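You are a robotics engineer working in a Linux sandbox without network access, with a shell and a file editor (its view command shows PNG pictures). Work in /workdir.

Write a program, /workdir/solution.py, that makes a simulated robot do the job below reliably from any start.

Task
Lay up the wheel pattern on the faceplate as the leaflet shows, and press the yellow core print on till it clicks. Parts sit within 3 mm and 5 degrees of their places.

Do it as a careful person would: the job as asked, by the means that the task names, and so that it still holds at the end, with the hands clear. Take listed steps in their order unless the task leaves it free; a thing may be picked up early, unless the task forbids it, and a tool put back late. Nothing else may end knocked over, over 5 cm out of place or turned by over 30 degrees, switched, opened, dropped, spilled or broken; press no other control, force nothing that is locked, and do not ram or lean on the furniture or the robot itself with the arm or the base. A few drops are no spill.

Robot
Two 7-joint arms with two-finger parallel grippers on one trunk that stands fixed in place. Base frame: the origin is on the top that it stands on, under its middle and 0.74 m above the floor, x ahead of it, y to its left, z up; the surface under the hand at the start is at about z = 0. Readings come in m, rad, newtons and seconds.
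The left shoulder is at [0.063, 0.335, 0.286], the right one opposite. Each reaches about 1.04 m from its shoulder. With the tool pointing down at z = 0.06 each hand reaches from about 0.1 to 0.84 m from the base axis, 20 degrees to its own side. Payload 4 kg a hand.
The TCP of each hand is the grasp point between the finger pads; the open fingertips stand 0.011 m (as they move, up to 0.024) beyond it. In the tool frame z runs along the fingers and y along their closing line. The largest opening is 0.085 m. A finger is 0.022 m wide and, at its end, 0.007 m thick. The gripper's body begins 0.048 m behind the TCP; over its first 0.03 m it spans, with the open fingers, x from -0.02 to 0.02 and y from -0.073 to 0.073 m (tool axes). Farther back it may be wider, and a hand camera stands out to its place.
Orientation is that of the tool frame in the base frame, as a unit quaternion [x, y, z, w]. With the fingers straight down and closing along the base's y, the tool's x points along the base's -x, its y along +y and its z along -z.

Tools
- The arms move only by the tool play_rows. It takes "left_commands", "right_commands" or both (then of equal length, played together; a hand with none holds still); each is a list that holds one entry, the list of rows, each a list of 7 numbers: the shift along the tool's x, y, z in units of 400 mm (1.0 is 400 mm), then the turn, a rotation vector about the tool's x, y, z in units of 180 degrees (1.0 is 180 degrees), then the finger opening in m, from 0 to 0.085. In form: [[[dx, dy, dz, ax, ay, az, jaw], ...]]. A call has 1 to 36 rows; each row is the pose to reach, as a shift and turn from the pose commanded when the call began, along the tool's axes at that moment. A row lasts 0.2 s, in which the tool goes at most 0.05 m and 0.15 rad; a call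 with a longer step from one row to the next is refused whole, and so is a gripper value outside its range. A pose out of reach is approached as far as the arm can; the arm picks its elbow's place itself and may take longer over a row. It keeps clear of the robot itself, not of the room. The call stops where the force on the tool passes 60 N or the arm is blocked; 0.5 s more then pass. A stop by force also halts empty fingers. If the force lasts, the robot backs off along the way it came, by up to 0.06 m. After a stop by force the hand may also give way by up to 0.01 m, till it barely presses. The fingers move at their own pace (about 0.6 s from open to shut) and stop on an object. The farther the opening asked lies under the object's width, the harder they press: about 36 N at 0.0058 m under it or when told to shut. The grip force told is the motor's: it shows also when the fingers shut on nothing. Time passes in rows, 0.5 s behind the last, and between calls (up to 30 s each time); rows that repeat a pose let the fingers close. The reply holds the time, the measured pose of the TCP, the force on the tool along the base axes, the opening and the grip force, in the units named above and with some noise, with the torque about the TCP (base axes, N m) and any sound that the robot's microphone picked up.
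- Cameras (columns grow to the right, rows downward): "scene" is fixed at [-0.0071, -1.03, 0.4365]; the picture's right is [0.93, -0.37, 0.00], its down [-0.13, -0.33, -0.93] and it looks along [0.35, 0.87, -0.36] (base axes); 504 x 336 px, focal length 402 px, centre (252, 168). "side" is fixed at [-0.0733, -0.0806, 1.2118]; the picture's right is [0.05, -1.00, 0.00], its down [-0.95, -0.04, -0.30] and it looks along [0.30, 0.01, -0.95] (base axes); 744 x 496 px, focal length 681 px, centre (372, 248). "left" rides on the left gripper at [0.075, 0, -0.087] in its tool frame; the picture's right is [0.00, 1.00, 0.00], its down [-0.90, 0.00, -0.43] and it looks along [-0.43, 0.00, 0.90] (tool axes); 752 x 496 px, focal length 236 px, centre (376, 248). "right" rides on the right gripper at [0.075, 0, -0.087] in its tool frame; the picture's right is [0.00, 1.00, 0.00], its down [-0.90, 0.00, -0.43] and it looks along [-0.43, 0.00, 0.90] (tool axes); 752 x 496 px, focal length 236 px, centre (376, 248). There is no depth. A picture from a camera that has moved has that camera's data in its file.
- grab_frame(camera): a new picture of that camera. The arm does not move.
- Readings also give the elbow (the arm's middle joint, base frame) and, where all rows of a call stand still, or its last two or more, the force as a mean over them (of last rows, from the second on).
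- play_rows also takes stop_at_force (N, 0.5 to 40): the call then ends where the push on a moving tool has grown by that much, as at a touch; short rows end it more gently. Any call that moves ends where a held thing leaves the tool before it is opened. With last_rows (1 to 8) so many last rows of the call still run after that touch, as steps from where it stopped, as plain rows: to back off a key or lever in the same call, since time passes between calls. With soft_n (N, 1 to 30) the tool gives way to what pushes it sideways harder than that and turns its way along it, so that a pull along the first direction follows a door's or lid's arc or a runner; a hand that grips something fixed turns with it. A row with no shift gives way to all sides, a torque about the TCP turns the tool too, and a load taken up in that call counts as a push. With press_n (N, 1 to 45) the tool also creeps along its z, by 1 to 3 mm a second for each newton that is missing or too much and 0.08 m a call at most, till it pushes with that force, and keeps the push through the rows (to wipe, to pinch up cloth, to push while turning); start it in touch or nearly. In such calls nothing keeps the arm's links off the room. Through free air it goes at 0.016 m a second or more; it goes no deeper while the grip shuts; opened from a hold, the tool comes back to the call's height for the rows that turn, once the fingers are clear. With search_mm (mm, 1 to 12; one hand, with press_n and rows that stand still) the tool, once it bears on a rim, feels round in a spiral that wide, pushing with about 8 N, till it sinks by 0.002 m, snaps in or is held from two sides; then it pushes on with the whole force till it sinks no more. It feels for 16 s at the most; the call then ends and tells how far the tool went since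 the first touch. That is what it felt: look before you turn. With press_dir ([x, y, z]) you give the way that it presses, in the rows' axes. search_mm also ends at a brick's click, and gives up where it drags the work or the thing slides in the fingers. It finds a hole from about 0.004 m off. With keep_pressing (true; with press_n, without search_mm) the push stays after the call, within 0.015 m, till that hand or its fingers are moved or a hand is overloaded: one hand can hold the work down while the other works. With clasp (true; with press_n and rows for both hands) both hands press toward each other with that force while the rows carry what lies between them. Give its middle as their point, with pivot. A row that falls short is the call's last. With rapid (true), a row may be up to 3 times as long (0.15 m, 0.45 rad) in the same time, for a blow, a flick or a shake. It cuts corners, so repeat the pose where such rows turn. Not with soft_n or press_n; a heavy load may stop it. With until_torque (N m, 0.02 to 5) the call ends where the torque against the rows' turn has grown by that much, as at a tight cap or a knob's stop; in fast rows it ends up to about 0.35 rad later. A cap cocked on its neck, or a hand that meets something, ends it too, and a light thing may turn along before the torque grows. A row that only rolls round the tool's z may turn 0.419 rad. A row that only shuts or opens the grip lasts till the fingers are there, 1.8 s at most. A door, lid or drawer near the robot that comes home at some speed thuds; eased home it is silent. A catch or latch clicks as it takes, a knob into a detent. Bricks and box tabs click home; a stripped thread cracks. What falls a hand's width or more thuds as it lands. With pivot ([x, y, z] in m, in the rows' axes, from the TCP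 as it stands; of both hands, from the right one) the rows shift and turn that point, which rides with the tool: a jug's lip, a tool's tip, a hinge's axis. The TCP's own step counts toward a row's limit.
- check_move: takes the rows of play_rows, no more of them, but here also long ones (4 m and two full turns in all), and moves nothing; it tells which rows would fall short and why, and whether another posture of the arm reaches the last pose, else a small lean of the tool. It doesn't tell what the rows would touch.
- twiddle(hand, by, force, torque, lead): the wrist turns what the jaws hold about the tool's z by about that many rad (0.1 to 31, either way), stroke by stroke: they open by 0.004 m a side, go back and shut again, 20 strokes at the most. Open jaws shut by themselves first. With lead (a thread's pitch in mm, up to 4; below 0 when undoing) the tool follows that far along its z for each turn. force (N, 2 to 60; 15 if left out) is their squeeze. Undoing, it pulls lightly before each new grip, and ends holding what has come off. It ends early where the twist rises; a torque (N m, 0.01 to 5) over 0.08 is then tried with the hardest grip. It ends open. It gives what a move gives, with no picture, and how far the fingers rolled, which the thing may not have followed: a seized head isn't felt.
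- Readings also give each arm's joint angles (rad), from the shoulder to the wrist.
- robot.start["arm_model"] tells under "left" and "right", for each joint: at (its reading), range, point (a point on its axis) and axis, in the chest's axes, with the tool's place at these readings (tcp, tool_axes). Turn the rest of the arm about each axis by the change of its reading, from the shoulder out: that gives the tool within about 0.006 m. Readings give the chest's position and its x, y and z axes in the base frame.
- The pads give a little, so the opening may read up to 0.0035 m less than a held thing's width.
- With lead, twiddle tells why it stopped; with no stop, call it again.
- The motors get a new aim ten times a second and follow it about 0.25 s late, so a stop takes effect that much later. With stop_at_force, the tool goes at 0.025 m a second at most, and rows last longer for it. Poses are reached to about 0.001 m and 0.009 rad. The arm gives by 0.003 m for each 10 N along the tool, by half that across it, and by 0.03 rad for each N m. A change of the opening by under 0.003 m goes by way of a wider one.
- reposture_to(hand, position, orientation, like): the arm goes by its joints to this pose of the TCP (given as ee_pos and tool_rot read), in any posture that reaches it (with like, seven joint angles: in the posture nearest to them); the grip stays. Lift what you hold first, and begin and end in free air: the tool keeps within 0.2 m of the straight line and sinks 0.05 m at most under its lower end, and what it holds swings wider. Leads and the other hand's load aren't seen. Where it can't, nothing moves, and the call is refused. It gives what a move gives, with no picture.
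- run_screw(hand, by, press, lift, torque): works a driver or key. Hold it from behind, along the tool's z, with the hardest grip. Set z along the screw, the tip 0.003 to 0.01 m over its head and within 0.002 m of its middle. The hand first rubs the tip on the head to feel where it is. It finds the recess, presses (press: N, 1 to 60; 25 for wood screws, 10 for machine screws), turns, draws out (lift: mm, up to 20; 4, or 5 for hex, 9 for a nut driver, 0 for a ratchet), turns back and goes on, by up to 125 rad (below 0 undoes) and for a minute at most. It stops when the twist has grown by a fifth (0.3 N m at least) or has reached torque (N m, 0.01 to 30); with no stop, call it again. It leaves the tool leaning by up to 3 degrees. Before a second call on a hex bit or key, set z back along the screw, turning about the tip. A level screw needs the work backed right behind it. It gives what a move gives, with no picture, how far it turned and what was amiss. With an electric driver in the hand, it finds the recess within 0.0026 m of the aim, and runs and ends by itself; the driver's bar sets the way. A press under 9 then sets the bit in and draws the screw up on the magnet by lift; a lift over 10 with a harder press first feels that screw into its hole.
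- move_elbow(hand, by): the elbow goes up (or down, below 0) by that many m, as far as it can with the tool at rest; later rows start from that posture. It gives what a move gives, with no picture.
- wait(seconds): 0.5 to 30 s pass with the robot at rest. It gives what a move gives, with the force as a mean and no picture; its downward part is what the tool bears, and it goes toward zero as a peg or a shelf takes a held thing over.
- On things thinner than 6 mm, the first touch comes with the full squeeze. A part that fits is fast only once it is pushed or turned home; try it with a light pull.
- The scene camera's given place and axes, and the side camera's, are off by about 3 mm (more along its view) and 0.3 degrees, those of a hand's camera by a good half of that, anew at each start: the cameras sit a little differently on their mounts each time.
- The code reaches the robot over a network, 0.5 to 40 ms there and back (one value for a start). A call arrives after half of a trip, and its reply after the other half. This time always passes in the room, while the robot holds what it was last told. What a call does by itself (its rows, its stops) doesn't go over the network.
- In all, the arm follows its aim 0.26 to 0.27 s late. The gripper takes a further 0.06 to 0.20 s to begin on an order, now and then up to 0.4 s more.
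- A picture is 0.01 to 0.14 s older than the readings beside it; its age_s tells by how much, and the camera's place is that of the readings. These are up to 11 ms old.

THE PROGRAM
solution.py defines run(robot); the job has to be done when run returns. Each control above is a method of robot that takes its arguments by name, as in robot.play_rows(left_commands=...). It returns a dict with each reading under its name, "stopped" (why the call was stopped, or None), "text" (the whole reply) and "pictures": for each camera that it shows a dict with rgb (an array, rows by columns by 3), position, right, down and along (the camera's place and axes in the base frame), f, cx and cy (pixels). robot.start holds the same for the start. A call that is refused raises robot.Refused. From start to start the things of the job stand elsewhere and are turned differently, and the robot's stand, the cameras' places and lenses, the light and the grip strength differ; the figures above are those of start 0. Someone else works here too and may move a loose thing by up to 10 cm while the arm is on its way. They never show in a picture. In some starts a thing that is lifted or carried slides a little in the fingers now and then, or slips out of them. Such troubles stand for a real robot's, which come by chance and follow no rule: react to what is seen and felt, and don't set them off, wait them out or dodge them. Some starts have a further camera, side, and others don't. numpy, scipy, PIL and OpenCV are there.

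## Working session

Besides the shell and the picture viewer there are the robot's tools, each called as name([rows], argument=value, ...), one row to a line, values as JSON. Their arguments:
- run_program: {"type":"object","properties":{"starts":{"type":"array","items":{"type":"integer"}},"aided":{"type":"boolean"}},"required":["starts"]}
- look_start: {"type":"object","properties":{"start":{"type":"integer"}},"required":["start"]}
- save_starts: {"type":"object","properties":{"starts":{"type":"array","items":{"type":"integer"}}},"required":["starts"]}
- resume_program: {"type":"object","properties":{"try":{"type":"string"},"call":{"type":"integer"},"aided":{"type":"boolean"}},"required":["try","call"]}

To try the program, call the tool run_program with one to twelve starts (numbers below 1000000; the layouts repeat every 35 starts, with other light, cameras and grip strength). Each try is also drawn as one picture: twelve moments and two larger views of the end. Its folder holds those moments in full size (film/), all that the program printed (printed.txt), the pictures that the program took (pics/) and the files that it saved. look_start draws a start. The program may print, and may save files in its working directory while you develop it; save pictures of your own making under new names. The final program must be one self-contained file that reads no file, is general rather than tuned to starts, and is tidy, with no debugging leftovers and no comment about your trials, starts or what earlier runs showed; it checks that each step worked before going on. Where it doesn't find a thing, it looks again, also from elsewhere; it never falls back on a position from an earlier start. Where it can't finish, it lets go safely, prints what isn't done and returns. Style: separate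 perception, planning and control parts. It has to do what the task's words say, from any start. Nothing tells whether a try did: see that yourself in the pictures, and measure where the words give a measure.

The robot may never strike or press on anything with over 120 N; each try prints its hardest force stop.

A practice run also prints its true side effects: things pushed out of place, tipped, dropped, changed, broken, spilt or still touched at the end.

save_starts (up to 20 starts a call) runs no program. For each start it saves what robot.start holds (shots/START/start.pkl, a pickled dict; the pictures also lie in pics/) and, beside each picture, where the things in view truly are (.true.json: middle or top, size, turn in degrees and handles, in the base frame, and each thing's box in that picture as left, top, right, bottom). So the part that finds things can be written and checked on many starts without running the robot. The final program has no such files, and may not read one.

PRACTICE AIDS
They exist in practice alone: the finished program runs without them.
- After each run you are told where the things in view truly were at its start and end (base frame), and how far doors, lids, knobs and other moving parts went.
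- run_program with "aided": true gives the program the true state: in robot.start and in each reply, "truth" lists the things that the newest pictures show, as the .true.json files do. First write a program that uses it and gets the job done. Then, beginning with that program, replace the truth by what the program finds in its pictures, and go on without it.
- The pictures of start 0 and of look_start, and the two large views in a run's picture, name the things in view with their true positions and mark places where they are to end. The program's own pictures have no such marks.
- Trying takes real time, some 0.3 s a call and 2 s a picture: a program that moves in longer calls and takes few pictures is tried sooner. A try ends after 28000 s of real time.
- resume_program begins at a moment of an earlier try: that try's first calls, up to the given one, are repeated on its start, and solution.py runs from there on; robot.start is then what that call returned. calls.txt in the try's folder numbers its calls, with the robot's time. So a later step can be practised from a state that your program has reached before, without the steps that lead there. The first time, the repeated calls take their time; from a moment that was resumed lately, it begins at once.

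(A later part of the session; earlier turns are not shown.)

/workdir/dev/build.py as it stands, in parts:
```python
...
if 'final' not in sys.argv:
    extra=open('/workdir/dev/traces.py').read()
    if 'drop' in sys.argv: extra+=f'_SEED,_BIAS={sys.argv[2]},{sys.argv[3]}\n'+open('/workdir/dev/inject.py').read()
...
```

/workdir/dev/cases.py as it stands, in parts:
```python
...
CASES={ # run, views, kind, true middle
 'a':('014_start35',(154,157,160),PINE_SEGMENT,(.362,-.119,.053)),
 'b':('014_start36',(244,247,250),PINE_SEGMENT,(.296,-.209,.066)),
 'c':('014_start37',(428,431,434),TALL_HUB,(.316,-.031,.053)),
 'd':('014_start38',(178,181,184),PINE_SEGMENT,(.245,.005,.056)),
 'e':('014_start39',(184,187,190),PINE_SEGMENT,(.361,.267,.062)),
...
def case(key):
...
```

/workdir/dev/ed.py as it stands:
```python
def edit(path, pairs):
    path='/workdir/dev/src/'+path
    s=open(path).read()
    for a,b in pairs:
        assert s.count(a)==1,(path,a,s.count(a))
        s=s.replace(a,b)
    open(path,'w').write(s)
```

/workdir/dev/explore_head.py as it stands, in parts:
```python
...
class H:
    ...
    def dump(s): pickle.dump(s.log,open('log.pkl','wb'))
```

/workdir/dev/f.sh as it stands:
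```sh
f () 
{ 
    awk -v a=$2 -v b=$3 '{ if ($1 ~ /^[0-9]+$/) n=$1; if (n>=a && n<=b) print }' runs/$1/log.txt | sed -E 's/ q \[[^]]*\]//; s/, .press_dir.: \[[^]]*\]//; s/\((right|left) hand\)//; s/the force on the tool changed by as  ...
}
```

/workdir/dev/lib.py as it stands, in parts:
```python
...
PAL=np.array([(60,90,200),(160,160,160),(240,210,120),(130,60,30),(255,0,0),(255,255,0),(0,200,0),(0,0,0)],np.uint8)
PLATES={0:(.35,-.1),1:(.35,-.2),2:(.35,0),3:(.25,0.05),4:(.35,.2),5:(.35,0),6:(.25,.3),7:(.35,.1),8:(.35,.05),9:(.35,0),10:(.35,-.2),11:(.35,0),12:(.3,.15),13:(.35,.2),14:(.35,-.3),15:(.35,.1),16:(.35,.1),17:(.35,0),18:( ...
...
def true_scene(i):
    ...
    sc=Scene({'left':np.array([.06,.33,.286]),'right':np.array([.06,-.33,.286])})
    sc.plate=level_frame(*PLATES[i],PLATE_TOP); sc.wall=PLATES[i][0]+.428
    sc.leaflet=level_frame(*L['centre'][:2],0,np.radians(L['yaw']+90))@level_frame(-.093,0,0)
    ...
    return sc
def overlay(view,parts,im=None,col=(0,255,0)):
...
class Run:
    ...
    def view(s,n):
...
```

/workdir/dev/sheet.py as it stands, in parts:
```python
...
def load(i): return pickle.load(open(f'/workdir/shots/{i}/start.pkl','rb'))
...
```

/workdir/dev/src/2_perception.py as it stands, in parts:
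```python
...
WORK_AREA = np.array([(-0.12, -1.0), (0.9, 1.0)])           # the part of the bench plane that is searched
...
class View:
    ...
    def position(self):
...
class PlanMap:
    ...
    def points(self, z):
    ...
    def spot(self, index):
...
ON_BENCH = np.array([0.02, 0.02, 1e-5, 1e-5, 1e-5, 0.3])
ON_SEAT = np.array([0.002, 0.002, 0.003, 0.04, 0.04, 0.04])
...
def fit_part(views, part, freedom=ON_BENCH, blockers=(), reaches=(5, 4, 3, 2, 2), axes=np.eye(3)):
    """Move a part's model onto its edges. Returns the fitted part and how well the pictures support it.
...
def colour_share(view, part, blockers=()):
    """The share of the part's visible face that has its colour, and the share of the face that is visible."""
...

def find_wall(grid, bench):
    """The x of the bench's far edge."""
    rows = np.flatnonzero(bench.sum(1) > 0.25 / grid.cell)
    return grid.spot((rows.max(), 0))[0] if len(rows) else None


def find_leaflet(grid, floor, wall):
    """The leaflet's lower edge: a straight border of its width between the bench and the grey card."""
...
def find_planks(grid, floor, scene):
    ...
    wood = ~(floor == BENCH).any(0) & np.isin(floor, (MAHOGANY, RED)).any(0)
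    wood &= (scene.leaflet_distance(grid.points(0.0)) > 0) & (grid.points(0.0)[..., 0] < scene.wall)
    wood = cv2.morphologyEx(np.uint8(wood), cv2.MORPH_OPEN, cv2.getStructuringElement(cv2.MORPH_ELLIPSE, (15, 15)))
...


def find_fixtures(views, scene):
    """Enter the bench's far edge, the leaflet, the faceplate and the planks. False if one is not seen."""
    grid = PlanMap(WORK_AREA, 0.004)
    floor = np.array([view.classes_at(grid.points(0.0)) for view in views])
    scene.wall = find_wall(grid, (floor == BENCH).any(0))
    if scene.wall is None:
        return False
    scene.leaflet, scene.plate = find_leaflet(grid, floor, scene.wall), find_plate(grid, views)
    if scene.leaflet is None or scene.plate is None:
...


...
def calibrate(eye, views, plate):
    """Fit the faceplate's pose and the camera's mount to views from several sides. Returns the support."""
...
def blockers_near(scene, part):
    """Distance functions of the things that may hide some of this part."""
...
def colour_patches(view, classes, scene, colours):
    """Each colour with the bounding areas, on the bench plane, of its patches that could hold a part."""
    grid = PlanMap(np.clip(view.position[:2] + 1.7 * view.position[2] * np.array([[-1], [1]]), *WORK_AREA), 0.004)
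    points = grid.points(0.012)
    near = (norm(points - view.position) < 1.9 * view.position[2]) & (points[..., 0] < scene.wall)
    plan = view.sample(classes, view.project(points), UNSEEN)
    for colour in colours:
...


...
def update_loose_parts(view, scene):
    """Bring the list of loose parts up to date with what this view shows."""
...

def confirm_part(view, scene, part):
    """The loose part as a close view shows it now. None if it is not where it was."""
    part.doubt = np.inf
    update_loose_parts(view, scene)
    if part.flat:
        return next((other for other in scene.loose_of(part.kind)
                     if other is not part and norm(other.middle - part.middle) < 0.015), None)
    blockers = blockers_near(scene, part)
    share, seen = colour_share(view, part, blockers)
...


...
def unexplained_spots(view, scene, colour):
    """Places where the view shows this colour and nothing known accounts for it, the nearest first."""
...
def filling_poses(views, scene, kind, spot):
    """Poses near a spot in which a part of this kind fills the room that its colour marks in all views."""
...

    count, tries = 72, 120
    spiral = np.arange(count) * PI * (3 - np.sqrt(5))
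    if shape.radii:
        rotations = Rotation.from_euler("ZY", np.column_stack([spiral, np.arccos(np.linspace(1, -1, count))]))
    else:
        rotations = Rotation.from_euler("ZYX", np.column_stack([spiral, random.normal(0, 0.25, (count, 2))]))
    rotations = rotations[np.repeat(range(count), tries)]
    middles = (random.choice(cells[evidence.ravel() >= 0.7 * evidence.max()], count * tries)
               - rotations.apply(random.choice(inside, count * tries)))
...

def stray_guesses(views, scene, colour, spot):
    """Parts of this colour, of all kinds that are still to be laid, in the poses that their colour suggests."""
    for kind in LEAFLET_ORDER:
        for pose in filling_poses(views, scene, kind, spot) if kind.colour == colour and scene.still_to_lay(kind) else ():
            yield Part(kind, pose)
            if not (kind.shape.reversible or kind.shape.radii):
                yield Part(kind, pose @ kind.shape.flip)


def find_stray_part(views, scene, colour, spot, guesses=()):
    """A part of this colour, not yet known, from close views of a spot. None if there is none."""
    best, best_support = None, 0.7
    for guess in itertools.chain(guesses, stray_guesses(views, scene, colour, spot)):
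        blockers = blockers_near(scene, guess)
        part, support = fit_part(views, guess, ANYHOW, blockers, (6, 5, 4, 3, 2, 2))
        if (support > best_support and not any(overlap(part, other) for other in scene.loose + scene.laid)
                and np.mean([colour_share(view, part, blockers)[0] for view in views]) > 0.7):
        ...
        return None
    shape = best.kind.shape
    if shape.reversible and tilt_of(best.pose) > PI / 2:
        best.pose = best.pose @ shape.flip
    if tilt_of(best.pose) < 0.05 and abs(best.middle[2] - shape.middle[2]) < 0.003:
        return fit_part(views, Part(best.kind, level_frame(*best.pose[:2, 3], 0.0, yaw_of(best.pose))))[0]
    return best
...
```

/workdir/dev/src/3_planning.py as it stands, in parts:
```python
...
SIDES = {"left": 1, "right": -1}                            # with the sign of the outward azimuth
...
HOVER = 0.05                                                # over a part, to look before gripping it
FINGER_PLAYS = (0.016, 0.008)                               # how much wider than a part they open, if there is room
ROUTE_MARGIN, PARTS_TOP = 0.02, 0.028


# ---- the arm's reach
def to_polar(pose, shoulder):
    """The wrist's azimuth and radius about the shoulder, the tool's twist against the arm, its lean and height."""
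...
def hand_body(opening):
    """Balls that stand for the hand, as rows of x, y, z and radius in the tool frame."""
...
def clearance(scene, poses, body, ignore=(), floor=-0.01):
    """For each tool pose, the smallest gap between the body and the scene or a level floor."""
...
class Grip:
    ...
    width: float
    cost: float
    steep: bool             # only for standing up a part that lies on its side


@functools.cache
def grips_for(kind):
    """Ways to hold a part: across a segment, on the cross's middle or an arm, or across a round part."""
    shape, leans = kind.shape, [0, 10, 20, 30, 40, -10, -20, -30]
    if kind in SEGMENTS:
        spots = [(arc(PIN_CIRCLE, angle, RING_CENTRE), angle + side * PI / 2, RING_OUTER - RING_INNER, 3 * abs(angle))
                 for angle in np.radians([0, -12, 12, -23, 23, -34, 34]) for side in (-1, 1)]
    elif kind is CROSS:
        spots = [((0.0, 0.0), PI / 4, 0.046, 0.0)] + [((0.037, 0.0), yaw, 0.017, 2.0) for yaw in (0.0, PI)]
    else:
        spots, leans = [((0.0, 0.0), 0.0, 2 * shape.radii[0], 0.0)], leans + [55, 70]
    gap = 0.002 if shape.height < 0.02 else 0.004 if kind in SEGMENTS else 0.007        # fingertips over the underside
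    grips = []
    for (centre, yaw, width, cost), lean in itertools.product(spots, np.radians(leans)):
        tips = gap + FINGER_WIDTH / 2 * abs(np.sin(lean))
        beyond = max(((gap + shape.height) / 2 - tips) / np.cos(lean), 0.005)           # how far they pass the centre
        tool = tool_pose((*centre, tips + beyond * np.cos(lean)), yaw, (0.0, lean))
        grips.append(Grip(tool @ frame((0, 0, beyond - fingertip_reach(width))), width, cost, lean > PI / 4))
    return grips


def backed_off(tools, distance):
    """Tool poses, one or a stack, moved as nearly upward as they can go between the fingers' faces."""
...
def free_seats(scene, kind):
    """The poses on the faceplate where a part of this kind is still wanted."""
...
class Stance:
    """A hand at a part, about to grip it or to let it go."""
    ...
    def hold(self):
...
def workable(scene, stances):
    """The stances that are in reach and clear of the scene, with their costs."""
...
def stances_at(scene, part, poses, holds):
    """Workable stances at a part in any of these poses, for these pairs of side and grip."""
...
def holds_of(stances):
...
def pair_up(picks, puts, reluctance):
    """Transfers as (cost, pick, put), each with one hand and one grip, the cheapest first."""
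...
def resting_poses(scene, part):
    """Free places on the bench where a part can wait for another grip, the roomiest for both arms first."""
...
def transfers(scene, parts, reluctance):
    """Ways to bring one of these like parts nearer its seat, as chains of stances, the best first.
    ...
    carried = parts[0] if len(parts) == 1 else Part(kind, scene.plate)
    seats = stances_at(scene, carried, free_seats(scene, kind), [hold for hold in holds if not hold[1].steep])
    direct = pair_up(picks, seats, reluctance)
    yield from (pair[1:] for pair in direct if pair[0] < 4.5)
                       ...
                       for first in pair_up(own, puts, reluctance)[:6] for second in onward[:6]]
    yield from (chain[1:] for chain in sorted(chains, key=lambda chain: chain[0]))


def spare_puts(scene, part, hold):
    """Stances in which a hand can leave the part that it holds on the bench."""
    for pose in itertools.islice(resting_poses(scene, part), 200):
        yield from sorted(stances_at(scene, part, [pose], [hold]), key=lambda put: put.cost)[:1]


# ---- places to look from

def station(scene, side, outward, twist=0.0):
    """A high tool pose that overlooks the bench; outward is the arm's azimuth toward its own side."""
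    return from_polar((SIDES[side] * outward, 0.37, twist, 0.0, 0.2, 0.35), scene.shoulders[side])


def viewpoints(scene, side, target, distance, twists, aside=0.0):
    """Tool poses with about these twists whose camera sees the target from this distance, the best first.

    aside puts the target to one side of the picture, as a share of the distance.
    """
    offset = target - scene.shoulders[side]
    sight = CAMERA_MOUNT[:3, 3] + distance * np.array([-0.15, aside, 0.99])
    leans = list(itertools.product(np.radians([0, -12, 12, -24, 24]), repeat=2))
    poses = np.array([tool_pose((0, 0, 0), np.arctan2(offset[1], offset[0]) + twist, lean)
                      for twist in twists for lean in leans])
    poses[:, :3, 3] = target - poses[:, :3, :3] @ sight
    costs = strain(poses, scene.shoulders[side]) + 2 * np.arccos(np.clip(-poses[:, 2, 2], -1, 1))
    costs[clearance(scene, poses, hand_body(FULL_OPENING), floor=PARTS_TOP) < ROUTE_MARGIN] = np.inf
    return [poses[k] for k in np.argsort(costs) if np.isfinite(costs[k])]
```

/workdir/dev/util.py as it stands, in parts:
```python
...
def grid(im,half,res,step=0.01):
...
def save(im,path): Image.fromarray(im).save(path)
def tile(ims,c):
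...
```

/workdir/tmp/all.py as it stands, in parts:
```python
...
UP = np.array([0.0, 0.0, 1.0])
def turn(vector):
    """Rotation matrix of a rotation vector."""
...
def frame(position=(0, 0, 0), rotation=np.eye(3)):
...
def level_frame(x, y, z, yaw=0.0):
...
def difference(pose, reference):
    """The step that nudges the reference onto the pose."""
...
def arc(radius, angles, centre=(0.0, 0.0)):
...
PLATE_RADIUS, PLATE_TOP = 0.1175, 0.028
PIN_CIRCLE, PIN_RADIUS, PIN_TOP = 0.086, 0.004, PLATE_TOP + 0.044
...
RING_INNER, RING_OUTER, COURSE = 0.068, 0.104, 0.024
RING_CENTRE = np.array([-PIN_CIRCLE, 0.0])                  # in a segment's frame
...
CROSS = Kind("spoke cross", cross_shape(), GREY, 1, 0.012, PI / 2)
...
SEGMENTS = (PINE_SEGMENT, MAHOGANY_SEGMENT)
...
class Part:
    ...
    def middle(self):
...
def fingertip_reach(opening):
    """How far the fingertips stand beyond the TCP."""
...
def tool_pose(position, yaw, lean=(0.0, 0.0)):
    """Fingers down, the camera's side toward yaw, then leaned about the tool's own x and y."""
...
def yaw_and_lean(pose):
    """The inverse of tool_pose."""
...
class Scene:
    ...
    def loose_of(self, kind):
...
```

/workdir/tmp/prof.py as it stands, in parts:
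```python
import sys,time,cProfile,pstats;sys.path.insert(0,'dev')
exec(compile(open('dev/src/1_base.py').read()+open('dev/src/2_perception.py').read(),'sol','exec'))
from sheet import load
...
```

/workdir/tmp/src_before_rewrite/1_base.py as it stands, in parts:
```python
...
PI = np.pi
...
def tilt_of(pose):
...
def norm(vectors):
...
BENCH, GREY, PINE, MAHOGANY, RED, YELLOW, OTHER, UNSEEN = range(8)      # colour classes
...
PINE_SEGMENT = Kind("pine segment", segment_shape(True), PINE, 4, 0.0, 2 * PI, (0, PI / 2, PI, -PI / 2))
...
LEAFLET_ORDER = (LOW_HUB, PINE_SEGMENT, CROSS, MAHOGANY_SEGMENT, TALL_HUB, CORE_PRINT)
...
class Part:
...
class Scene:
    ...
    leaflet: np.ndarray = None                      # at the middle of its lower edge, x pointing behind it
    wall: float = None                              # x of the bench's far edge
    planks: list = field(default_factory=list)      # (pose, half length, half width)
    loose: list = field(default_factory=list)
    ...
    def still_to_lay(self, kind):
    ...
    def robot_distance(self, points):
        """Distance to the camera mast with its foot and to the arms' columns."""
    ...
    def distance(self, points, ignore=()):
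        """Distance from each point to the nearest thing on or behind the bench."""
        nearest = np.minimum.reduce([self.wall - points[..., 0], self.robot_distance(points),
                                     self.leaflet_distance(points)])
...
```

View /workdir/tmp/a.png

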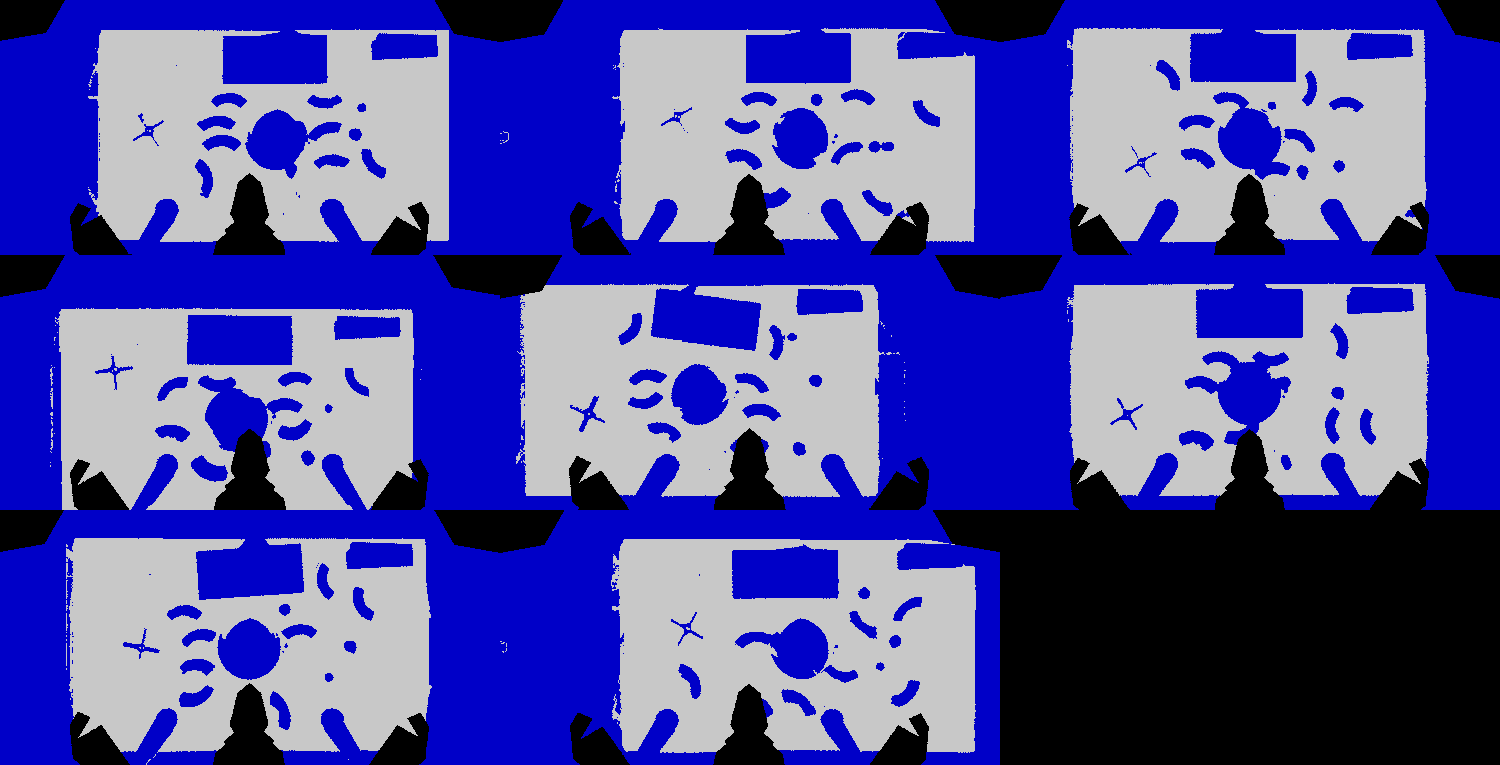

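```bash
cd /workdir/dev; grep -n "wall\b" src/*.py lib.py traces.py | grep -v wall_; python - <<'EOF'
from ed import edit
edit('1_base.py',[
("    wall: float = None                              # x of the bench's far edge\n",
 "    bench: np.ndarray = None                        # its least and its greatest x and y; a wall stands behind it\n"),
("np.minimum.reduce([self.wall - points[..., 0], self.robot_distance(points),","np.minimum.reduce([self.bench[1, 0] - points[..., 0], self.robot_distance(points),"),
])
edit('2_perception.py',[
('''def find_wall(grid, bench):
    """The x of the bench's far edge."""
    rows = np.flatnonzero(bench.sum(1) > 0.25 / grid.cell)
    return grid.spot((rows.max(), 0))[0] if len(rows) else None
''','''def find_bench(grid, floor):
    """The corners of the bench top."""
    rows, columns = (np.flatnonzero((floor == BENCH).any(0).sum(axis) > 0.25 / grid.cell) for axis in (1, 0))
    return grid.spot([(rows[0], columns[0]), (rows[-1], columns[-1])]) if len(rows) and len(columns) else None
'''),
("& (grid.points(0.0)[..., 0] < scene.wall)","& (grid.points(0.0)[..., 0] < scene.bench[1, 0])"),
('''    """Enter the bench's far edge, the leaflet,''','''    """Enter the bench, the leaflet,'''),
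('''    scene.wall = find_wall(grid, (floor == BENCH).any(0))
    if scene.wall is None:''','''    scene.bench = find_bench(grid, floor)
    if scene.bench is None:'''),
("find_leaflet(grid, floor, scene.wall), find_plate","find_leaflet(grid, floor, scene.bench[1, 0]), find_plate"),
("np.array([[-1], [1]]), *WORK_AREA), 0.004)","np.array([[-1], [1]]), *scene.bench), 0.004)"),
("    near = (norm(points - view.position) < 1.9 * view.position[2]) & (points[..., 0] < scene.wall)\n","    near = norm(points - view.position) < 1.9 * view.position[2]\n"),
('''    count, tries = 72, 120
    spiral = np.arange(count) * PI * (3 - np.sqrt(5))
    if shape.radii:
        rotations = Rotation.from_euler("ZY", np.column_stack([spiral, np.arccos(np.linspace(1, -1, count))]))
    else:
        rotations = Rotation.from_euler("ZYX", np.column_stack([spiral, random.normal(0, 0.25, (count, 2))]))
    rotations = rotations[np.repeat(range(count), tries)]
''','''    count, tries = 144, 100
    yaws, rolls = np.arange(count) * PI * (3 - np.sqrt(5)), np.linspace(-PI, PI, count)
    rotations = Rotation.from_euler("ZXY", np.column_stack([yaws, random.normal(0, 0.25, count), rolls]))
    rotations = rotations[np.repeat(range(count), tries)]
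'''),
('''def stray_guesses(views, scene, colour, spot):
    """Parts of this colour, of all kinds that are still to be laid, in the poses that their colour suggests."""
    for kind in LEAFLET_ORDER:
        for pose in filling_poses(views, scene, kind, spot) if kind.colour == colour and scene.still_to_lay(kind) else ():
            yield Part(kind, pose)
            if not (kind.shape.reversible or kind.shape.radii):
                yield Part(kind, pose @ kind.shape.flip)


def find_stray_part(views, scene, colour, spot, guesses=()):
    """A part of this colour, not yet known, from close views of a spot. None if there is none."""
    best, best_support = None, 0.7
    for guess in itertools.chain(guesses, stray_guesses(views, scene, colour, spot)):
''','''def find_stray_part(views, scene, colour, spot, guesses=()):
    """A part of this colour, not yet known, from close views of a spot. None if there is none."""
    kinds = [kind for kind in LEAFLET_ORDER if kind.colour == colour and scene.still_to_lay(kind)]
    suggested = (Part(kind, pose) for kind in kinds for pose in filling_poses(views, scene, kind, spot))
    best, best_support = None, 0.7
    for guess in itertools.chain(guesses, suggested):
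'''),
('''    shape = best.kind.shape
    if shape.reversible and tilt_of(best.pose) > PI / 2:
        best.pose = best.pose @ shape.flip
''','''    shape = best.kind.shape
    if shape.reversible and tilt_of(best.pose) > PI / 2:
        best.pose = best.pose @ shape.flip
    best = with_notch_checked(views, scene, best)
'''),
('''def confirm_part(view, scene, part):
    """The loose part as a close view shows it now. None if it is not where it was."""
    part.doubt = np.inf
    update_loose_parts(view, scene)
    if part.flat:
        return next((other for other in scene.loose_of(part.kind)
                     if other is not part and norm(other.middle - part.middle) < 0.015), None)
''','''def with_notch_checked(views, scene, part):
    """The part with the face up that close views show. Only its notch tells a pine segment's faces apart."""
    if part.kind is not PINE_SEGMENT:
        return part
    blockers = blockers_near(scene, part)
    ways_up = sorted((part.pose, part.pose @ part.kind.shape.flip), key=tilt_of)
    upright, overturned = (fit_part(views, Part(part.kind, pose), ON_BENCH / 10, blockers)[1] for pose in ways_up)
    return replace(part, pose=ways_up[overturned > upright + 0.025])


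def confirm_part(view, scene, part):
    """The loose part as a close view shows it now. None if it is not where it was."""
    part.doubt = np.inf
    update_loose_parts(view, scene)
    if part.flat:
        return next((other for other in scene.loose_of(part.kind)
                     if other is not part and norm(other.middle - part.middle) < 0.015), None)
'''),
])
s=open('lib.py').read().replace("sc.wall=PLATES[i][0]+.428","sc.bench=np.array(PLATES[i])+np.array([(-.42,-.7),(.428,.71)])"); open('lib.py','w').write(s)
s=open('traces.py').read().replace("s.wall","s.bench.ravel()"); open('traces.py','w').write(s)
EOF
cd ..; cat > tmp/c3.py <<'EOF'
import sys; sys.path.insert(0,'/workdir/dev')
from cases import *
out={}
for k in sys.argv[1:] or CASES:
    sc,V,kind,mid=case(k); t=time.time()
    spots=unexplained_spots(V[0],sc,kind.colour)
    p=find_stray_part(V,sc,kind.colour,mid+[.015,-.01,0])
    if p is None: print(k,None,round(time.time()-t)); continue
    bl=blockers_near(sc,p); ss=[]
    for vs in (V,V[:1],V[1:2],V[2:]):
        a,b=(fit_part(vs,Part(kind,q),ON_BENCH/10,bl)[1] for q in sorted((p.pose,p.pose@kind.shape.flip),key=tilt_of)); ss.append(f'{a:.2f}/{b-a:+.3f}')
    print(k,round(time.time()-t),((p.middle-mid)*1000).round(),np.degrees(tilt_of(p.pose)).round(),ss,[round(colour_share(v,p,bl)[0],2) for v in V],flush=True)
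    out[k]=p.pose
if len(sys.argv)==1: pickle.dump(out,open('/workdir/tmp/strays.pkl','wb'))
EOF
python tmp/c3.py
```

```text
src/1_base.py:116:    """Signed distance to a prism, from the signed distances to its wall and to its caps."""
src/1_base.py:146:        """Points on the edges of both faces: place, wall normal, face normal (+-1), is a hole's."""
src/1_base.py:294:    wall: float = None                              # x of the bench's far edge
src/1_base.py:336:        nearest = np.minimum.reduce([self.wall - points[..., 0], self.robot_distance(points),
src/2_perception.py:285:def find_wall(grid, bench):
src/2_perception.py:291:def find_leaflet(grid, floor, wall):
src/2_perception.py:296:    anchors &= np.abs(grid.points(0.0)[..., 0] - wall + LEAFLET_DEPTH + 0.1) < 0.2
src/2_perception.py:325:    wood &= (scene.leaflet_distance(grid.points(0.0)) > 0) & (grid.points(0.0)[..., 0] < scene.wall)
src/2_perception.py:340:    scene.wall = find_wall(grid, (floor == BENCH).any(0))
src/2_perception.py:341:    if scene.wall is None:
src/2_perception.py:343:    scene.leaflet, scene.plate = find_leaflet(grid, floor, scene.wall), find_plate(grid, views)
src/2_perception.py:458:    near = (norm(points - view.position) < 1.9 * view.position[2]) & (points[..., 0] < scene.wall)
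lib.py:19:    sc.plate=level_frame(*PLATES[i],PLATE_TOP); sc.wall=PLATES[i][0]+.428
traces.py:2:_trace(_G, "find_fixtures", lambda r, v, s: (r, s.wall, None if s.plate is None else s.plate[:3, 3], None if s.leaflet is None else s.leaflet[:2, 3], [(p[:2, 3], round(a, 2), round(b, 2)) for p, a, b in s.planks]))Traceback (most recent call last):
  File "/workdir/tmp/c3.py", line 7, in <module>
    p=find_stray_part(V,sc,kind.colour,mid+[.015,-.01,0])
  File "/workdir/tmp/all.py", line 967, in find_stray_part
    best = with_notch_checked(views, scene, best)
  File "/workdir/tmp/all.py", line 870, in with_notch_checked
    return replace(part, pose=ways_up[overturned > upright + 0.025])
                              ~~~~~~~^^^^^^^^^^^^^^^^^^^^^^^^^^^^^^
TypeError: list indices must be integers or slices, not numpy.bool
```

```bash
cd /workdir/dev; python - <<'EOF'
from ed import edit
edit('2_perception.py',[
('''def with_notch_checked(views, scene, part):
    """The part with the face up that close views show. Only its notch tells a pine segment's faces apart."""
    if part.kind is not PINE_SEGMENT:
        return part
    blockers = blockers_near(scene, part)
    ways_up = sorted((part.pose, part.pose @ part.kind.shape.flip), key=tilt_of)
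    upright, overturned = (fit_part(views, Part(part.kind, pose), ON_BENCH / 10, blockers)[1] for pose in ways_up)
    return replace(part, pose=ways_up[overturned > upright + 0.025])
''','''def settle_way_up(views, scene, part):
    """Decide from close views which face of a part is up. On a pine segment only the notch tells."""
    shape = part.kind.shape
    ways_up = sorted((part.pose, part.pose @ shape.flip), key=tilt_of)
    if shape.reversible:
        part.pose = ways_up[0]
    elif part.kind is PINE_SEGMENT:
        blockers = blockers_near(scene, part)
        upright, overturned = (fit_part(views, Part(part.kind, pose), ON_BENCH / 10, blockers)[1] for pose in ways_up)
        part.pose = ways_up[1 if overturned > upright + 0.025 else 0]
'''),
('''    shape = best.kind.shape
    if shape.reversible and tilt_of(best.pose) > PI / 2:
        best.pose = best.pose @ shape.flip
    best = with_notch_checked(views, scene, best)
    if tilt_of(best.pose) < 0.05 and abs(best.middle[2] - shape.middle[2]) < 0.003:
''','''    settle_way_up(views, scene, best)
    if tilt_of(best.pose) < 0.05 and abs(best.middle[2] - best.kind.shape.middle[2]) < 0.003:
'''),
('''        return next((other for other in scene.loose_of(part.kind)
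                     if other is not part and norm(other.middle - part.middle) < 0.015), None)
''','''        for other in scene.loose_of(part.kind):
            if other is not part and norm(other.middle - part.middle) < 0.015:
                settle_way_up([view], scene, other)
                return other
        return None
'''),
])
EOF
cd ..; python tmp/c3.py
```

```text
a 6 [ 0. -0.  0.] 25.0 ['0.98/-0.022', '0.99/-0.010', '0.99/-0.041', '0.98/-0.027'] [np.float64(1.0), np.float64(1.0), np.float64(1.0)]
b 5 [ 1. -1.  0.] 59.0 ['0.95/-0.005', '0.96/-0.006', '0.97/-0.020', '0.97/-0.011'] [np.float64(1.0), np.float64(1.0), np.float64(1.0)]
c 51 [ 1. -0.  1.] 62.0 ['0.81/+0.000', '0.86/+0.000', '0.78/-0.037', '0.94/+0.000'] [np.float64(1.0), np.float64(1.0), np.float64(1.0)]
d 8 [ 0. -0.  0.] 90.0 ['0.92/-0.056', '0.97/-0.067', '0.98/-0.022', '0.82/-0.061'] [np.float64(1.0), np.float64(1.0), np.float64(1.0)]
e 8 [-0.  1.  1.] 170.0 ['0.87/+0.078', '0.90/+0.088', '0.94/+0.061', '0.93/+0.059'] [np.float64(1.0), np.float64(1.0), np.float64(1.0)]
e2 6 [-0.  1.  1.] 170.0 ['0.92/+0.073', '0.90/+0.053', '0.95/+0.055', '0.93/+0.070'] [np.float64(1.0), np.float64(1.0), np.float64(1.0)]
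f 6 [-0.  1.  0.] 25.0 ['0.93/-0.001', '0.96/-0.005', '0.92/+0.000', '0.94/+0.000'] [np.float64(1.0), np.float64(1.0), np.float64(1.0)]
g 5 [ 0. -0.  0.] 179.0 ['0.95/+0.053', '0.98/+0.024', '0.93/+0.062', '0.93/+0.069'] [np.float64(1.0), np.float64(1.0), np.float64(1.0)]
h 5 [1. 0. 1.] 180.0 ['0.94/+0.053', '0.94/+0.060', '0.96/+0.036', '0.92/+0.077'] [np.float64(1.0), np.float64(1.0), np.float64(1.0)]
i 6 [ 0. -0.  1.] 2.0 ['0.98/-0.019', '0.99/-0.017', '0.97/-0.028', '0.98/-0.012'] [np.float64(1.0), np.float64(1.0), np.float64(1.0)]
j 5 [-1.  0. -0.] 0.0 ['0.99/-0.021', '0.99/-0.016', '1.00/-0.030', '0.98/-0.023'] [np.float64(1.0), np.float64(1.0), np.float64(1.0)]
```

```bash
cd /workdir; sed -i 's/upright + 0.025/upright + 0.02/' dev/src/2_perception.py; . dev/f.sh; f 014_start39 271 283 190 | grep -v " play"; cat > tmp/c4.py <<'EOF'
import sys; sys.path.insert(0,'/workdir/dev')
from cases import *
S=pickle.load(open('/workdir/tmp/strays.pkl','rb'))
sc,V,kind,mid=case('f'); R=Run('/workdir/runs/014_start39'); R.calibrate(level_frame(*PLATES[4],PLATE_TOP))
p=Part(kind,S['f']); ims=[]
for n in [n for n in R.pics if 272<n<284 or 295<n<307]:
    v=R.view(n); bl=blockers_near(sc,p); q,s=fit_part([v],p,ON_SEAT,bl)
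    print(n,colour_share(v,p,bl),s,difference(q.pose,p.pose))
    ims+=[overlay(v,[p]),PAL[v.classes]]
util.save(util.tile(ims[:4],2),'tmp/a.png')
EOF
python tmp/c4.py
```

```text
  271 pic left
find_stray_part [4.3s] (([0.417, 0.359]), 3, ('spok 0.417,0.350,-90 z0.034 tilt25', 'support', 0.93))
update_loose_parts [0.7s] maho 0.548,-0.104,-90; core 0.570,-0.169,0; tall 0.396,-0.262,0; maho 0.147,0.002,3; maho 0.393,-0.004,-23; maho 0.277,-0.045,-8; spok 0.417,0.350,-90 z0.034 tilt25
search [5.8s] ('spoke cross', 'spok 0.417,0.350,-90 z0.034 tilt25')
choose [0.7s] ('spoke cross', [('left', 0.4, ([0.419, 0.353, 0.055]), ([35., -3., -5.])), ('left', 0.6, ([0.346, 0.196, 0.066]), ([90., -0., 20.]))], 0.0)
  277 pic left
update_loose_parts [0.2s] maho 0.548,-0.104,-90; core 0.570,-0.169,0; tall 0.396,-0.262,0; maho 0.147,0.002,3; maho 0.393,-0.004,-23; maho 0.277,-0.045,-8; spok 0.417,0.350,-90 z0.034 tilt25
pick_up [0.4s] False
277 (np.float64(1.0), np.float64(0.7625)) 0.9263803680981595 [ 0.0001 -0.      0.0012 -0.0231  0.0153  0.0036]
300 (np.float64(1.0), np.float64(0.7875)) 0.9523809523809523 [-0.001  -0.0011  0.0021 -0.0256  0.0179  0.0068]
```

```bash
cd /workdir; . dev/f.sh; f 014_start39 274 284 230 | grep -v "^update"; f 014_start39 317 330 230 | grep -v "^update"
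```

```text
  274 play l 3  t 466.8 [0.2948, 0.3686, 0.1591] w 0.0619 F [1.3, 0.1, 0.3]  
  276 play l 7  t 468.8 [0.4168, 0.3529, 0.1031] w 0.0619 F [0.3, 0.5, -0.6]  
  277 pic left
  278 play l 2  t 470.0 [0.4172, 0.3539, 0.0998] w 0.0619 F [0.9, -0.5, 0.6]  
  279 play l 11 {'stop_at_force': 6} t 472.7 [0.4188, 0.3532, 0.055] w 0.0619 F [-0.3, 0.4, 0.4]  
  280 play l 3  t 474.1 [0.4209, 0.3543, 0.0577] w 0.0407 F [1.5, 1.2, 6.0]  
  281 play l 3  t 476.0 [0.4207, 0.3543, 0.0578] w 0.0623 F [-1.2, -0.8, 0.5]  
  282 play l 6  t 477.7 [0.4171, 0.3552, 0.1046] w 0.0623 F [-0.3, 0.1, 0.0]  
pick_up [0.4s] False
  284 play l 7  t 479.7 [0.382, 0.3473, 0.1891] w 0.0623 F [-0.1, 0.9, 0.3]  
  317 pic left
find_stray_part [13.0s] (([0.409, 0.343]), 3, ('spok 0.413,0.346,175 z0.035 tilt25', 'support', 0.9))
search [14.6s] ('spoke cross', 'spok 0.413,0.346,175 z0.035 tilt25')
choose [0.7s] ('spoke cross', [('left', 0.7, ([0.416, 0.35 , 0.054]), ([ 31.,  -3., -15.])), ('left', 0.4, ([0.348, 0.198, 0.065]), ([79., -0., 10.]))], 0.0)
  320 play l 3  t 534.4 [0.483, 0.441, 0.16] w 0.0624 F [0.0, 0.6, -1.1]  
  322 play l 16  t 538.2 [0.4165, 0.352, 0.1031] w 0.0624 F [-0.4, 0.2, -0.2]  
  323 pic left
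  324 play l 2  t 539.4 [0.4151, 0.3511, 0.0988] w 0.0624 F [0.2, -0.6, -0.6]  
  325 play l 11 {'stop_at_force': 6} t 542.2 [0.4164, 0.3505, 0.0538] w 0.0624 F [1.0, -0.1, -0.7]  
  326 play l 3  t 543.7 [0.4166, 0.3507, 0.0541] w 0.0473 F [0.4, 0.6, 0.8]  
  327 play l 7  t 545.6 [0.4162, 0.3496, 0.1357] w 0.0473 F [0.1, -0.5, -0.1]  
pick_up [0.4s] True
  329 play l 17  t 549.6 [0.3482, 0.199, 0.1404] w 0.0473 F [0.3, 0.4, 0.2]  
  330 pic left
find_held_part [0.0s] [-0.4  0.3  0.7  0.  -0.  -0.1]
```

```bash
cd /workdir/dev; python - <<'EOF'
from ed import edit
edit('3_planning.py',[
('''    cost: float
    steep: bool             # only for standing up a part that lies on its side


@functools.cache
def grips_for(kind):
    """Ways to hold a part: across a segment, on the cross's middle or an arm, or across a round part."""
    shape, leans = kind.shape, [0, 10, 20, 30, 40, -10, -20, -30]
    if kind in SEGMENTS:
        spots = [(arc(PIN_CIRCLE, angle, RING_CENTRE), angle + side * PI / 2, RING_OUTER - RING_INNER, 3 * abs(angle))
                 for angle in np.radians([0, -12, 12, -23, 23, -34, 34]) for side in (-1, 1)]
    elif kind is CROSS:
        spots = [((0.0, 0.0), PI / 4, 0.046, 0.0)] + [((0.037, 0.0), yaw, 0.017, 2.0) for yaw in (0.0, PI)]
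    else:
        spots, leans = [((0.0, 0.0), 0.0, 2 * shape.radii[0], 0.0)], leans + [55, 70]
    gap = 0.002 if shape.height < 0.02 else 0.004 if kind in SEGMENTS else 0.007        # fingertips over the underside
    grips = []
    for (centre, yaw, width, cost), lean in itertools.product(spots, np.radians(leans)):
''','''    cost: float


def grip_spots(kind):
    """Centre, yaw, width and cost: across a segment, on the cross's middle or an arm, or across a round part."""
    if kind in SEGMENTS:
        return [(arc(PIN_CIRCLE, angle, RING_CENTRE), angle + side * PI / 2, RING_OUTER - RING_INNER, 3 * abs(angle))
                for angle in np.radians([0, -12, 12, -23, 23, -34, 34]) for side in (-1, 1)]
    if kind is CROSS:
        return [((0.0, 0.0), PI / 4, 0.046, 0.0)] + [((0.037, 0.0), yaw, 0.017, 2.0) for yaw in (0.0, PI)]
    return [((0.0, 0.0), 0.0, 2 * kind.shape.radii[0], 0.0)]


@functools.cache
def grips_for(kind):
    """Ways to hold a part from above, with which it can be laid."""
    shape, leans = kind.shape, np.radians([0, 10, 20, 30, 40, -10, -20, -30])
    gap = 0.002 if shape.height < 0.02 else 0.004 if kind in SEGMENTS else 0.007        # fingertips over the underside
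    grips = []
    for (centre, yaw, width, cost), lean in itertools.product(grip_spots(kind), leans):
'''),
('''        grips.append(Grip(tool @ frame((0, 0, beyond - fingertip_reach(width))), width, cost, lean > PI / 4))
    return grips
''','''        grips.append(Grip(tool @ frame((0, 0, beyond - fingertip_reach(width))), width, cost))
    return grips


@functools.cache
def pinches_for(kind):
    """Ways to pinch a part from any side, across it or from face to face, deeply or with the very tips."""
    height, pinches = kind.shape.height, []
    for (centre, yaw, width, cost), roll in itertools.product(grip_spots(kind), np.arange(16) * PI / 8):
        for over, span in ((0.0, width), (PI / 2, height), (-PI / 2, height)):
            tool = tool_pose((*centre, height / 2), yaw) @ frame(rotation=turn((over, 0, 0)) @ turn((0, roll, 0)))
            pinches += [Grip(tool @ frame((0, 0, beyond - fingertip_reach(span))), span, cost / 2 + extra)
                        for beyond, extra in ((0.005, 0.0), (-0.003, 1.0))]
    return pinches
'''),
('''    seats = stances_at(scene, carried, free_seats(scene, kind), [hold for hold in holds if not hold[1].steep])
''','''    seats = stances_at(scene, carried, free_seats(scene, kind), holds)
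'''),
('''    yield from (chain[1:] for chain in sorted(chains, key=lambda chain: chain[0]))


def spare_puts(scene, part, hold):
    """Stances in which a hand can leave the part that it holds on the bench."""
    for pose in itertools.islice(resting_poses(scene, part), 200):
        yield from sorted(stances_at(scene, part, [pose], [hold]), key=lambda put: put.cost)[:1]
''','''    yield from (chain[1:] for chain in sorted(chains, key=lambda chain: chain[0]))


def tipped(kind, grip, tilt):
    """The move that tips a flat part up on its edge, so that a hand with this grip comes nearer to upright."""
    ahead = np.r_[grip.tool[:2, 2], 0.0] / max(norm(grip.tool[:2, 2]), 1e-6)
    edge = np.r_[max(kind.shape.outline, key=ahead[:2].dot), 0.0]
    return frame(edge) @ frame(rotation=turn(tilt * np.cross(UP, ahead))) @ frame(-edge)


def bench_puts(scene, part, holds, places):
    """Stances that leave a part on one of so many free places, level or tipped so that it falls on its underside."""
    poses = [same for pose in itertools.islice(resting_poses(scene, part), places * 12)
             for same in Part(part.kind, pose).same_poses()][:places * 12]
    puts = []
    for (side, grip), tilt in itertools.product(holds, TIPPINGS):
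        if tilt - 0.1 < np.arccos(-grip.tool[2, 2]) < tilt + STEEPEST_LEAN:
            tip = tipped(part.kind, grip, tilt)
            stances = [Stance(side, grip, part, pose @ tip, grip.width + FINGER_PLAYS[0]) for pose in poses]
            puts += [replace(put, cost=put.cost + 3 * tilt) for put in workable(scene, stances)]
    return sorted(puts, key=lambda put: put.cost)


def rescues(scene, part, reluctance):
    """Picks and puts that bring a part which lies askew onto the open bench, the best first."""
    poses, picks = part.same_poses(), {}
    for side, play in itertools.product(SIDES, FINGER_PLAYS[::-1]):
        for grip in pinches_for(part.kind):
            for pick in workable(scene, [Stance(side, grip, part, pose, grip.width + play) for pose in poses]):
                approach = np.array([backed_off(pick.tool, distance) for distance in np.linspace(0, HOVER, 6)])
                if clearance(scene, approach, hand_body(pick.opening)).min() > 0.001:
                    picks[side, *pick.tool.round(3).flat] = pick
    picks = list(picks.values())
    yield from (pair[1:] for pair in pair_up(picks, bench_puts(scene, part, holds_of(picks), 2), reluctance))
'''),
('''ROUTE_MARGIN, PARTS_TOP = 0.02, 0.028
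''','''ROUTE_MARGIN, PARTS_TOP = 0.02, 0.028
TIPPINGS, STEEPEST_LEAN = np.radians([0, 20, 35, 50, 65]), np.radians(80)
'''),
])
EOF
cd ..; cat > tmp/c5.py <<'EOF'
import sys; sys.path.insert(0,'/workdir/dev')
from cases import *
S=pickle.load(open('/workdir/tmp/strays.pkl','rb'))
for k in sys.argv[1:] or 'abcdefghi':
    sc,V,kind,mid=case(k); p=Part(kind,S[k]); sc.loose.append(p); t=time.time()
    direct=next(transfers(sc,[p],lambda h:0),None); t1=time.time()-t
    L=list(rescues(sc,p,lambda h:0)); print(k,'direct',direct and len(direct),round(t1),'rescues',len(L),len({id(a) for a,b in L}),round(time.time()-t-t1),flush=True)
    seen=set()
    for a,b in L:
        if id(a) in seen: continue
        seen.add(id(a))
        print('    ',a.side,'w',a.grip.width.__round__(3),'play',round(a.opening-a.grip.width,3),'gc',round(a.grip.cost,1),'pick',round(a.cost,1),np.degrees(to_polar(a.tool,sc.shoulders[a.side])[2:5]).round(),'put',round(b.cost,1),np.degrees(to_polar(b.tool,sc.shoulders[a.side])[2:5]).round(),'tilt',np.degrees(tilt_of(b.pose)).round(),b.tool[:3,3].round(2))
        if len(seen)>2: break
EOF
python tmp/c5.py
```

```text
a direct None 1 rescues 322 11 15
     right w 0.036 play 0.016 gc 1.9 pick 2.0 [66. 15. 20.] put 0.2 [-2.  0.  0.] tilt 0.0 [0.22 0.04 0.04]
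     left w 0.036 play 0.016 gc 1.6 pick 2.0 [92. 25. 20.] put 0.5 [72. -0. 22.] tilt 0.0 [0.31 0.07 0.04]
     left w 0.036 play 0.016 gc 1.9 pick 2.5 [-43. -15. -20.] put 0.2 [-23.   0.   0.] tilt 0.0 [0.2  0.05 0.04]
b direct None 1 rescues 1312 36 20
     right w 0.024 play 0.016 gc 0.0 pick 2.4 [  1. -31. -11.] put 4.7 [-38. -40.  -0.] tilt 50.0 [ 0.36 -0.01  0.05]
     left w 0.024 play 0.016 gc 0.3 pick 2.2 [-62.  34.  40.] put 4.6 [-28.  40.   0.] tilt 50.0 [ 0.41 -0.02  0.06]
     left w 0.024 play 0.016 gc 0.0 pick 2.1 [-33.  31.  11.] put 5.1 [-60.  25.   0.] tilt 65.0 [ 0.33 -0.01  0.06]
c direct None 2 rescues 0 0 11
d direct None 1 rescues 885 41 25
     right w 0.024 play 0.016 gc 0.0 pick 0.9 [-46.  -0.  20.] put 4.7 [ 73. -40.   0.] tilt 50.0 [0.35 0.28 0.04]
     left w 0.024 play 0.016 gc 0.0 pick 1.1 [105.  -0.  20.] put 4.6 [-35. -40.   0.] tilt 50.0 [0.31 0.27 0.04]
     left w 0.024 play 0.016 gc 0.0 pick 1.3 [-75.   0. -20.] put 4.6 [40. 40.  0.] tilt 50.0 [0.31 0.29 0.04]
e direct None 0 rescues 421 18 17
     left w 0.036 play 0.016 gc 0.6 pick 2.5 [ 49.   7. -59.] put 3.0 [32. -0. 78.] tilt 35.0 [ 0.41 -0.14  0.07]
     left w 0.036 play 0.016 gc 0.9 pick 2.2 [ 43.   9. -60.] put 3.2 [-93.   0.  78.] tilt 35.0 [ 0.38 -0.13  0.07]
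     left w 0.036 play 0.016 gc 0.6 pick 2.2 [-134.   -8.   81.] put 3.6 [ 83.   0. -55.] tilt 35.0 [ 0.37 -0.14  0.08]
f direct 2 0 rescues 2230 69 8
     left w 0.046 play 0.016 gc 0.0 pick 1.0 [ 27.  -3. -25.] put 0.3 [53.  0.  0.] tilt 0.0 [ 0.27 -0.2   0.02]
     left w 0.046 play 0.016 gc 0.0 pick 1.4 [-63. -25.   3.] put 0.3 [20.  0.  0.] tilt 0.0 [ 0.31 -0.2   0.02]
     left w 0.046 play 0.016 gc 0.0 pick 0.4 [37. -3. -2.] put 1.4 [72.  0.  3.] tilt 20.0 [ 0.39 -0.16  0.04]
g direct None 1 rescues 140 14 20
     left w 0.036 play 0.016 gc 0.9 pick 1.5 [ 40.   1. -45.] put 4.6 [-100.    0.   70.] tilt 65.0 [0.38 0.08 0.1 ]
     left w 0.036 play 0.016 gc 0.6 pick 2.2 [ 33.   1. -45.] put 4.5 [-87.  -0.  70.] tilt 65.0 [0.43 0.06 0.1 ]
     right w 0.036 play 0.016 gc 0.9 pick 2.0 [-22.   1. -45.] put 4.5 [56.  0. 70.] tilt 65.0 [0.36 0.12 0.1 ]
h direct None 1 rescues 418 28 21
     left w 0.036 play 0.016 gc 0.6 pick 1.4 [-118.   -0.   68.] put 4.5 [ 55.  -0. -63.] tilt 50.0 [0.31 0.01 0.09]
     left w 0.036 play 0.016 gc 0.6 pick 1.5 [ 70.   0. -45.] put 4.6 [-72.  -0.  70.] tilt 65.0 [ 0.39 -0.02  0.1 ]
     left w 0.036 play 0.016 gc 0.9 pick 1.3 [-111.   -0.   67.] put 4.5 [ 92.   0. -63.] tilt 50.0 [0.38 0.02 0.09]
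i direct 2 1 rescues 5316 152 32
     right w 0.036 play 0.016 gc 0.0 pick 0.3 [23. -1. -2.] put 0.2 [-3.  0.  0.] tilt 0.0 [0.23 0.   0.03]
     left w 0.036 play 0.016 gc 0.0 pick 0.3 [-60.   1.   2.] put 0.2 [-57.   0.   0.] tilt 0.0 [0.23 0.   0.03]
     left w 0.036 play 0.016 gc 0.0 pick 0.5 [120.  -1.  -2.] put 0.2 [63.  0.  0.] tilt 0.0 [0.23 0.   0.03]
```

```bash
cd /workdir; cat > tmp/c6.py <<'EOF'
import sys; sys.path.insert(0,'/workdir/dev')
from cases import *
S=pickle.load(open('/workdir/tmp/strays.pkl','rb'))
sc,V,kind,mid=case('c'); p=Part(kind,S['c']); sc.loose.append(p)
print(p.middle,p.pose[:3,2],sc.plate[:3,3],[ (q.kind.name[:4],q.middle.round(3)) for q in sc.laid if q.kind not in SEGMENTS])
rows=[]
for g in pinches_for(kind):
    T=np.array([q@g.tool for q in p.same_poses()]); T=T[(T[:,2,2]<-.3)&(np.abs(T[:,2,1])<.7)]
    if not len(T): continue
    c=clearance(sc,T,hand_body(g.width+.008),[p]); k=c.argmax(); rows.append((c[k]*1000,g.width*1000,g.cost,*np.degrees(yaw_and_lean(T[k])[1])))
print(np.array(sorted(rows,reverse=True)[:8]).round(1))
EOF
python tmp/c6.py
```

```text
[ 0.3168 -0.0315  0.0536] [0.3377 0.8154 0.4702] [ 0.3506 -0.001   0.028 ] [('spok', array([0.35 , 0.   , 0.046])), ('low ', array([0.351, 0.   , 0.034]))]
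[[ -3.2  43.6   1.   -2.1  39.4]
 [ -3.2  43.6   1.   -2.1  39.4]
 [ -3.5  43.6   1.   11.5  16.1]
 [ -3.5  43.6   1.   11.5  16.1]
 [ -3.5  43.6   1.  -11.5 -16.1]
 [ -3.5  43.6   1.  -11.5 -16.1]
 [ -4.8  43.6   1.  -12.2 -38.3]
 [ -4.8  43.6   1.  -12.2 -38.3]]
```

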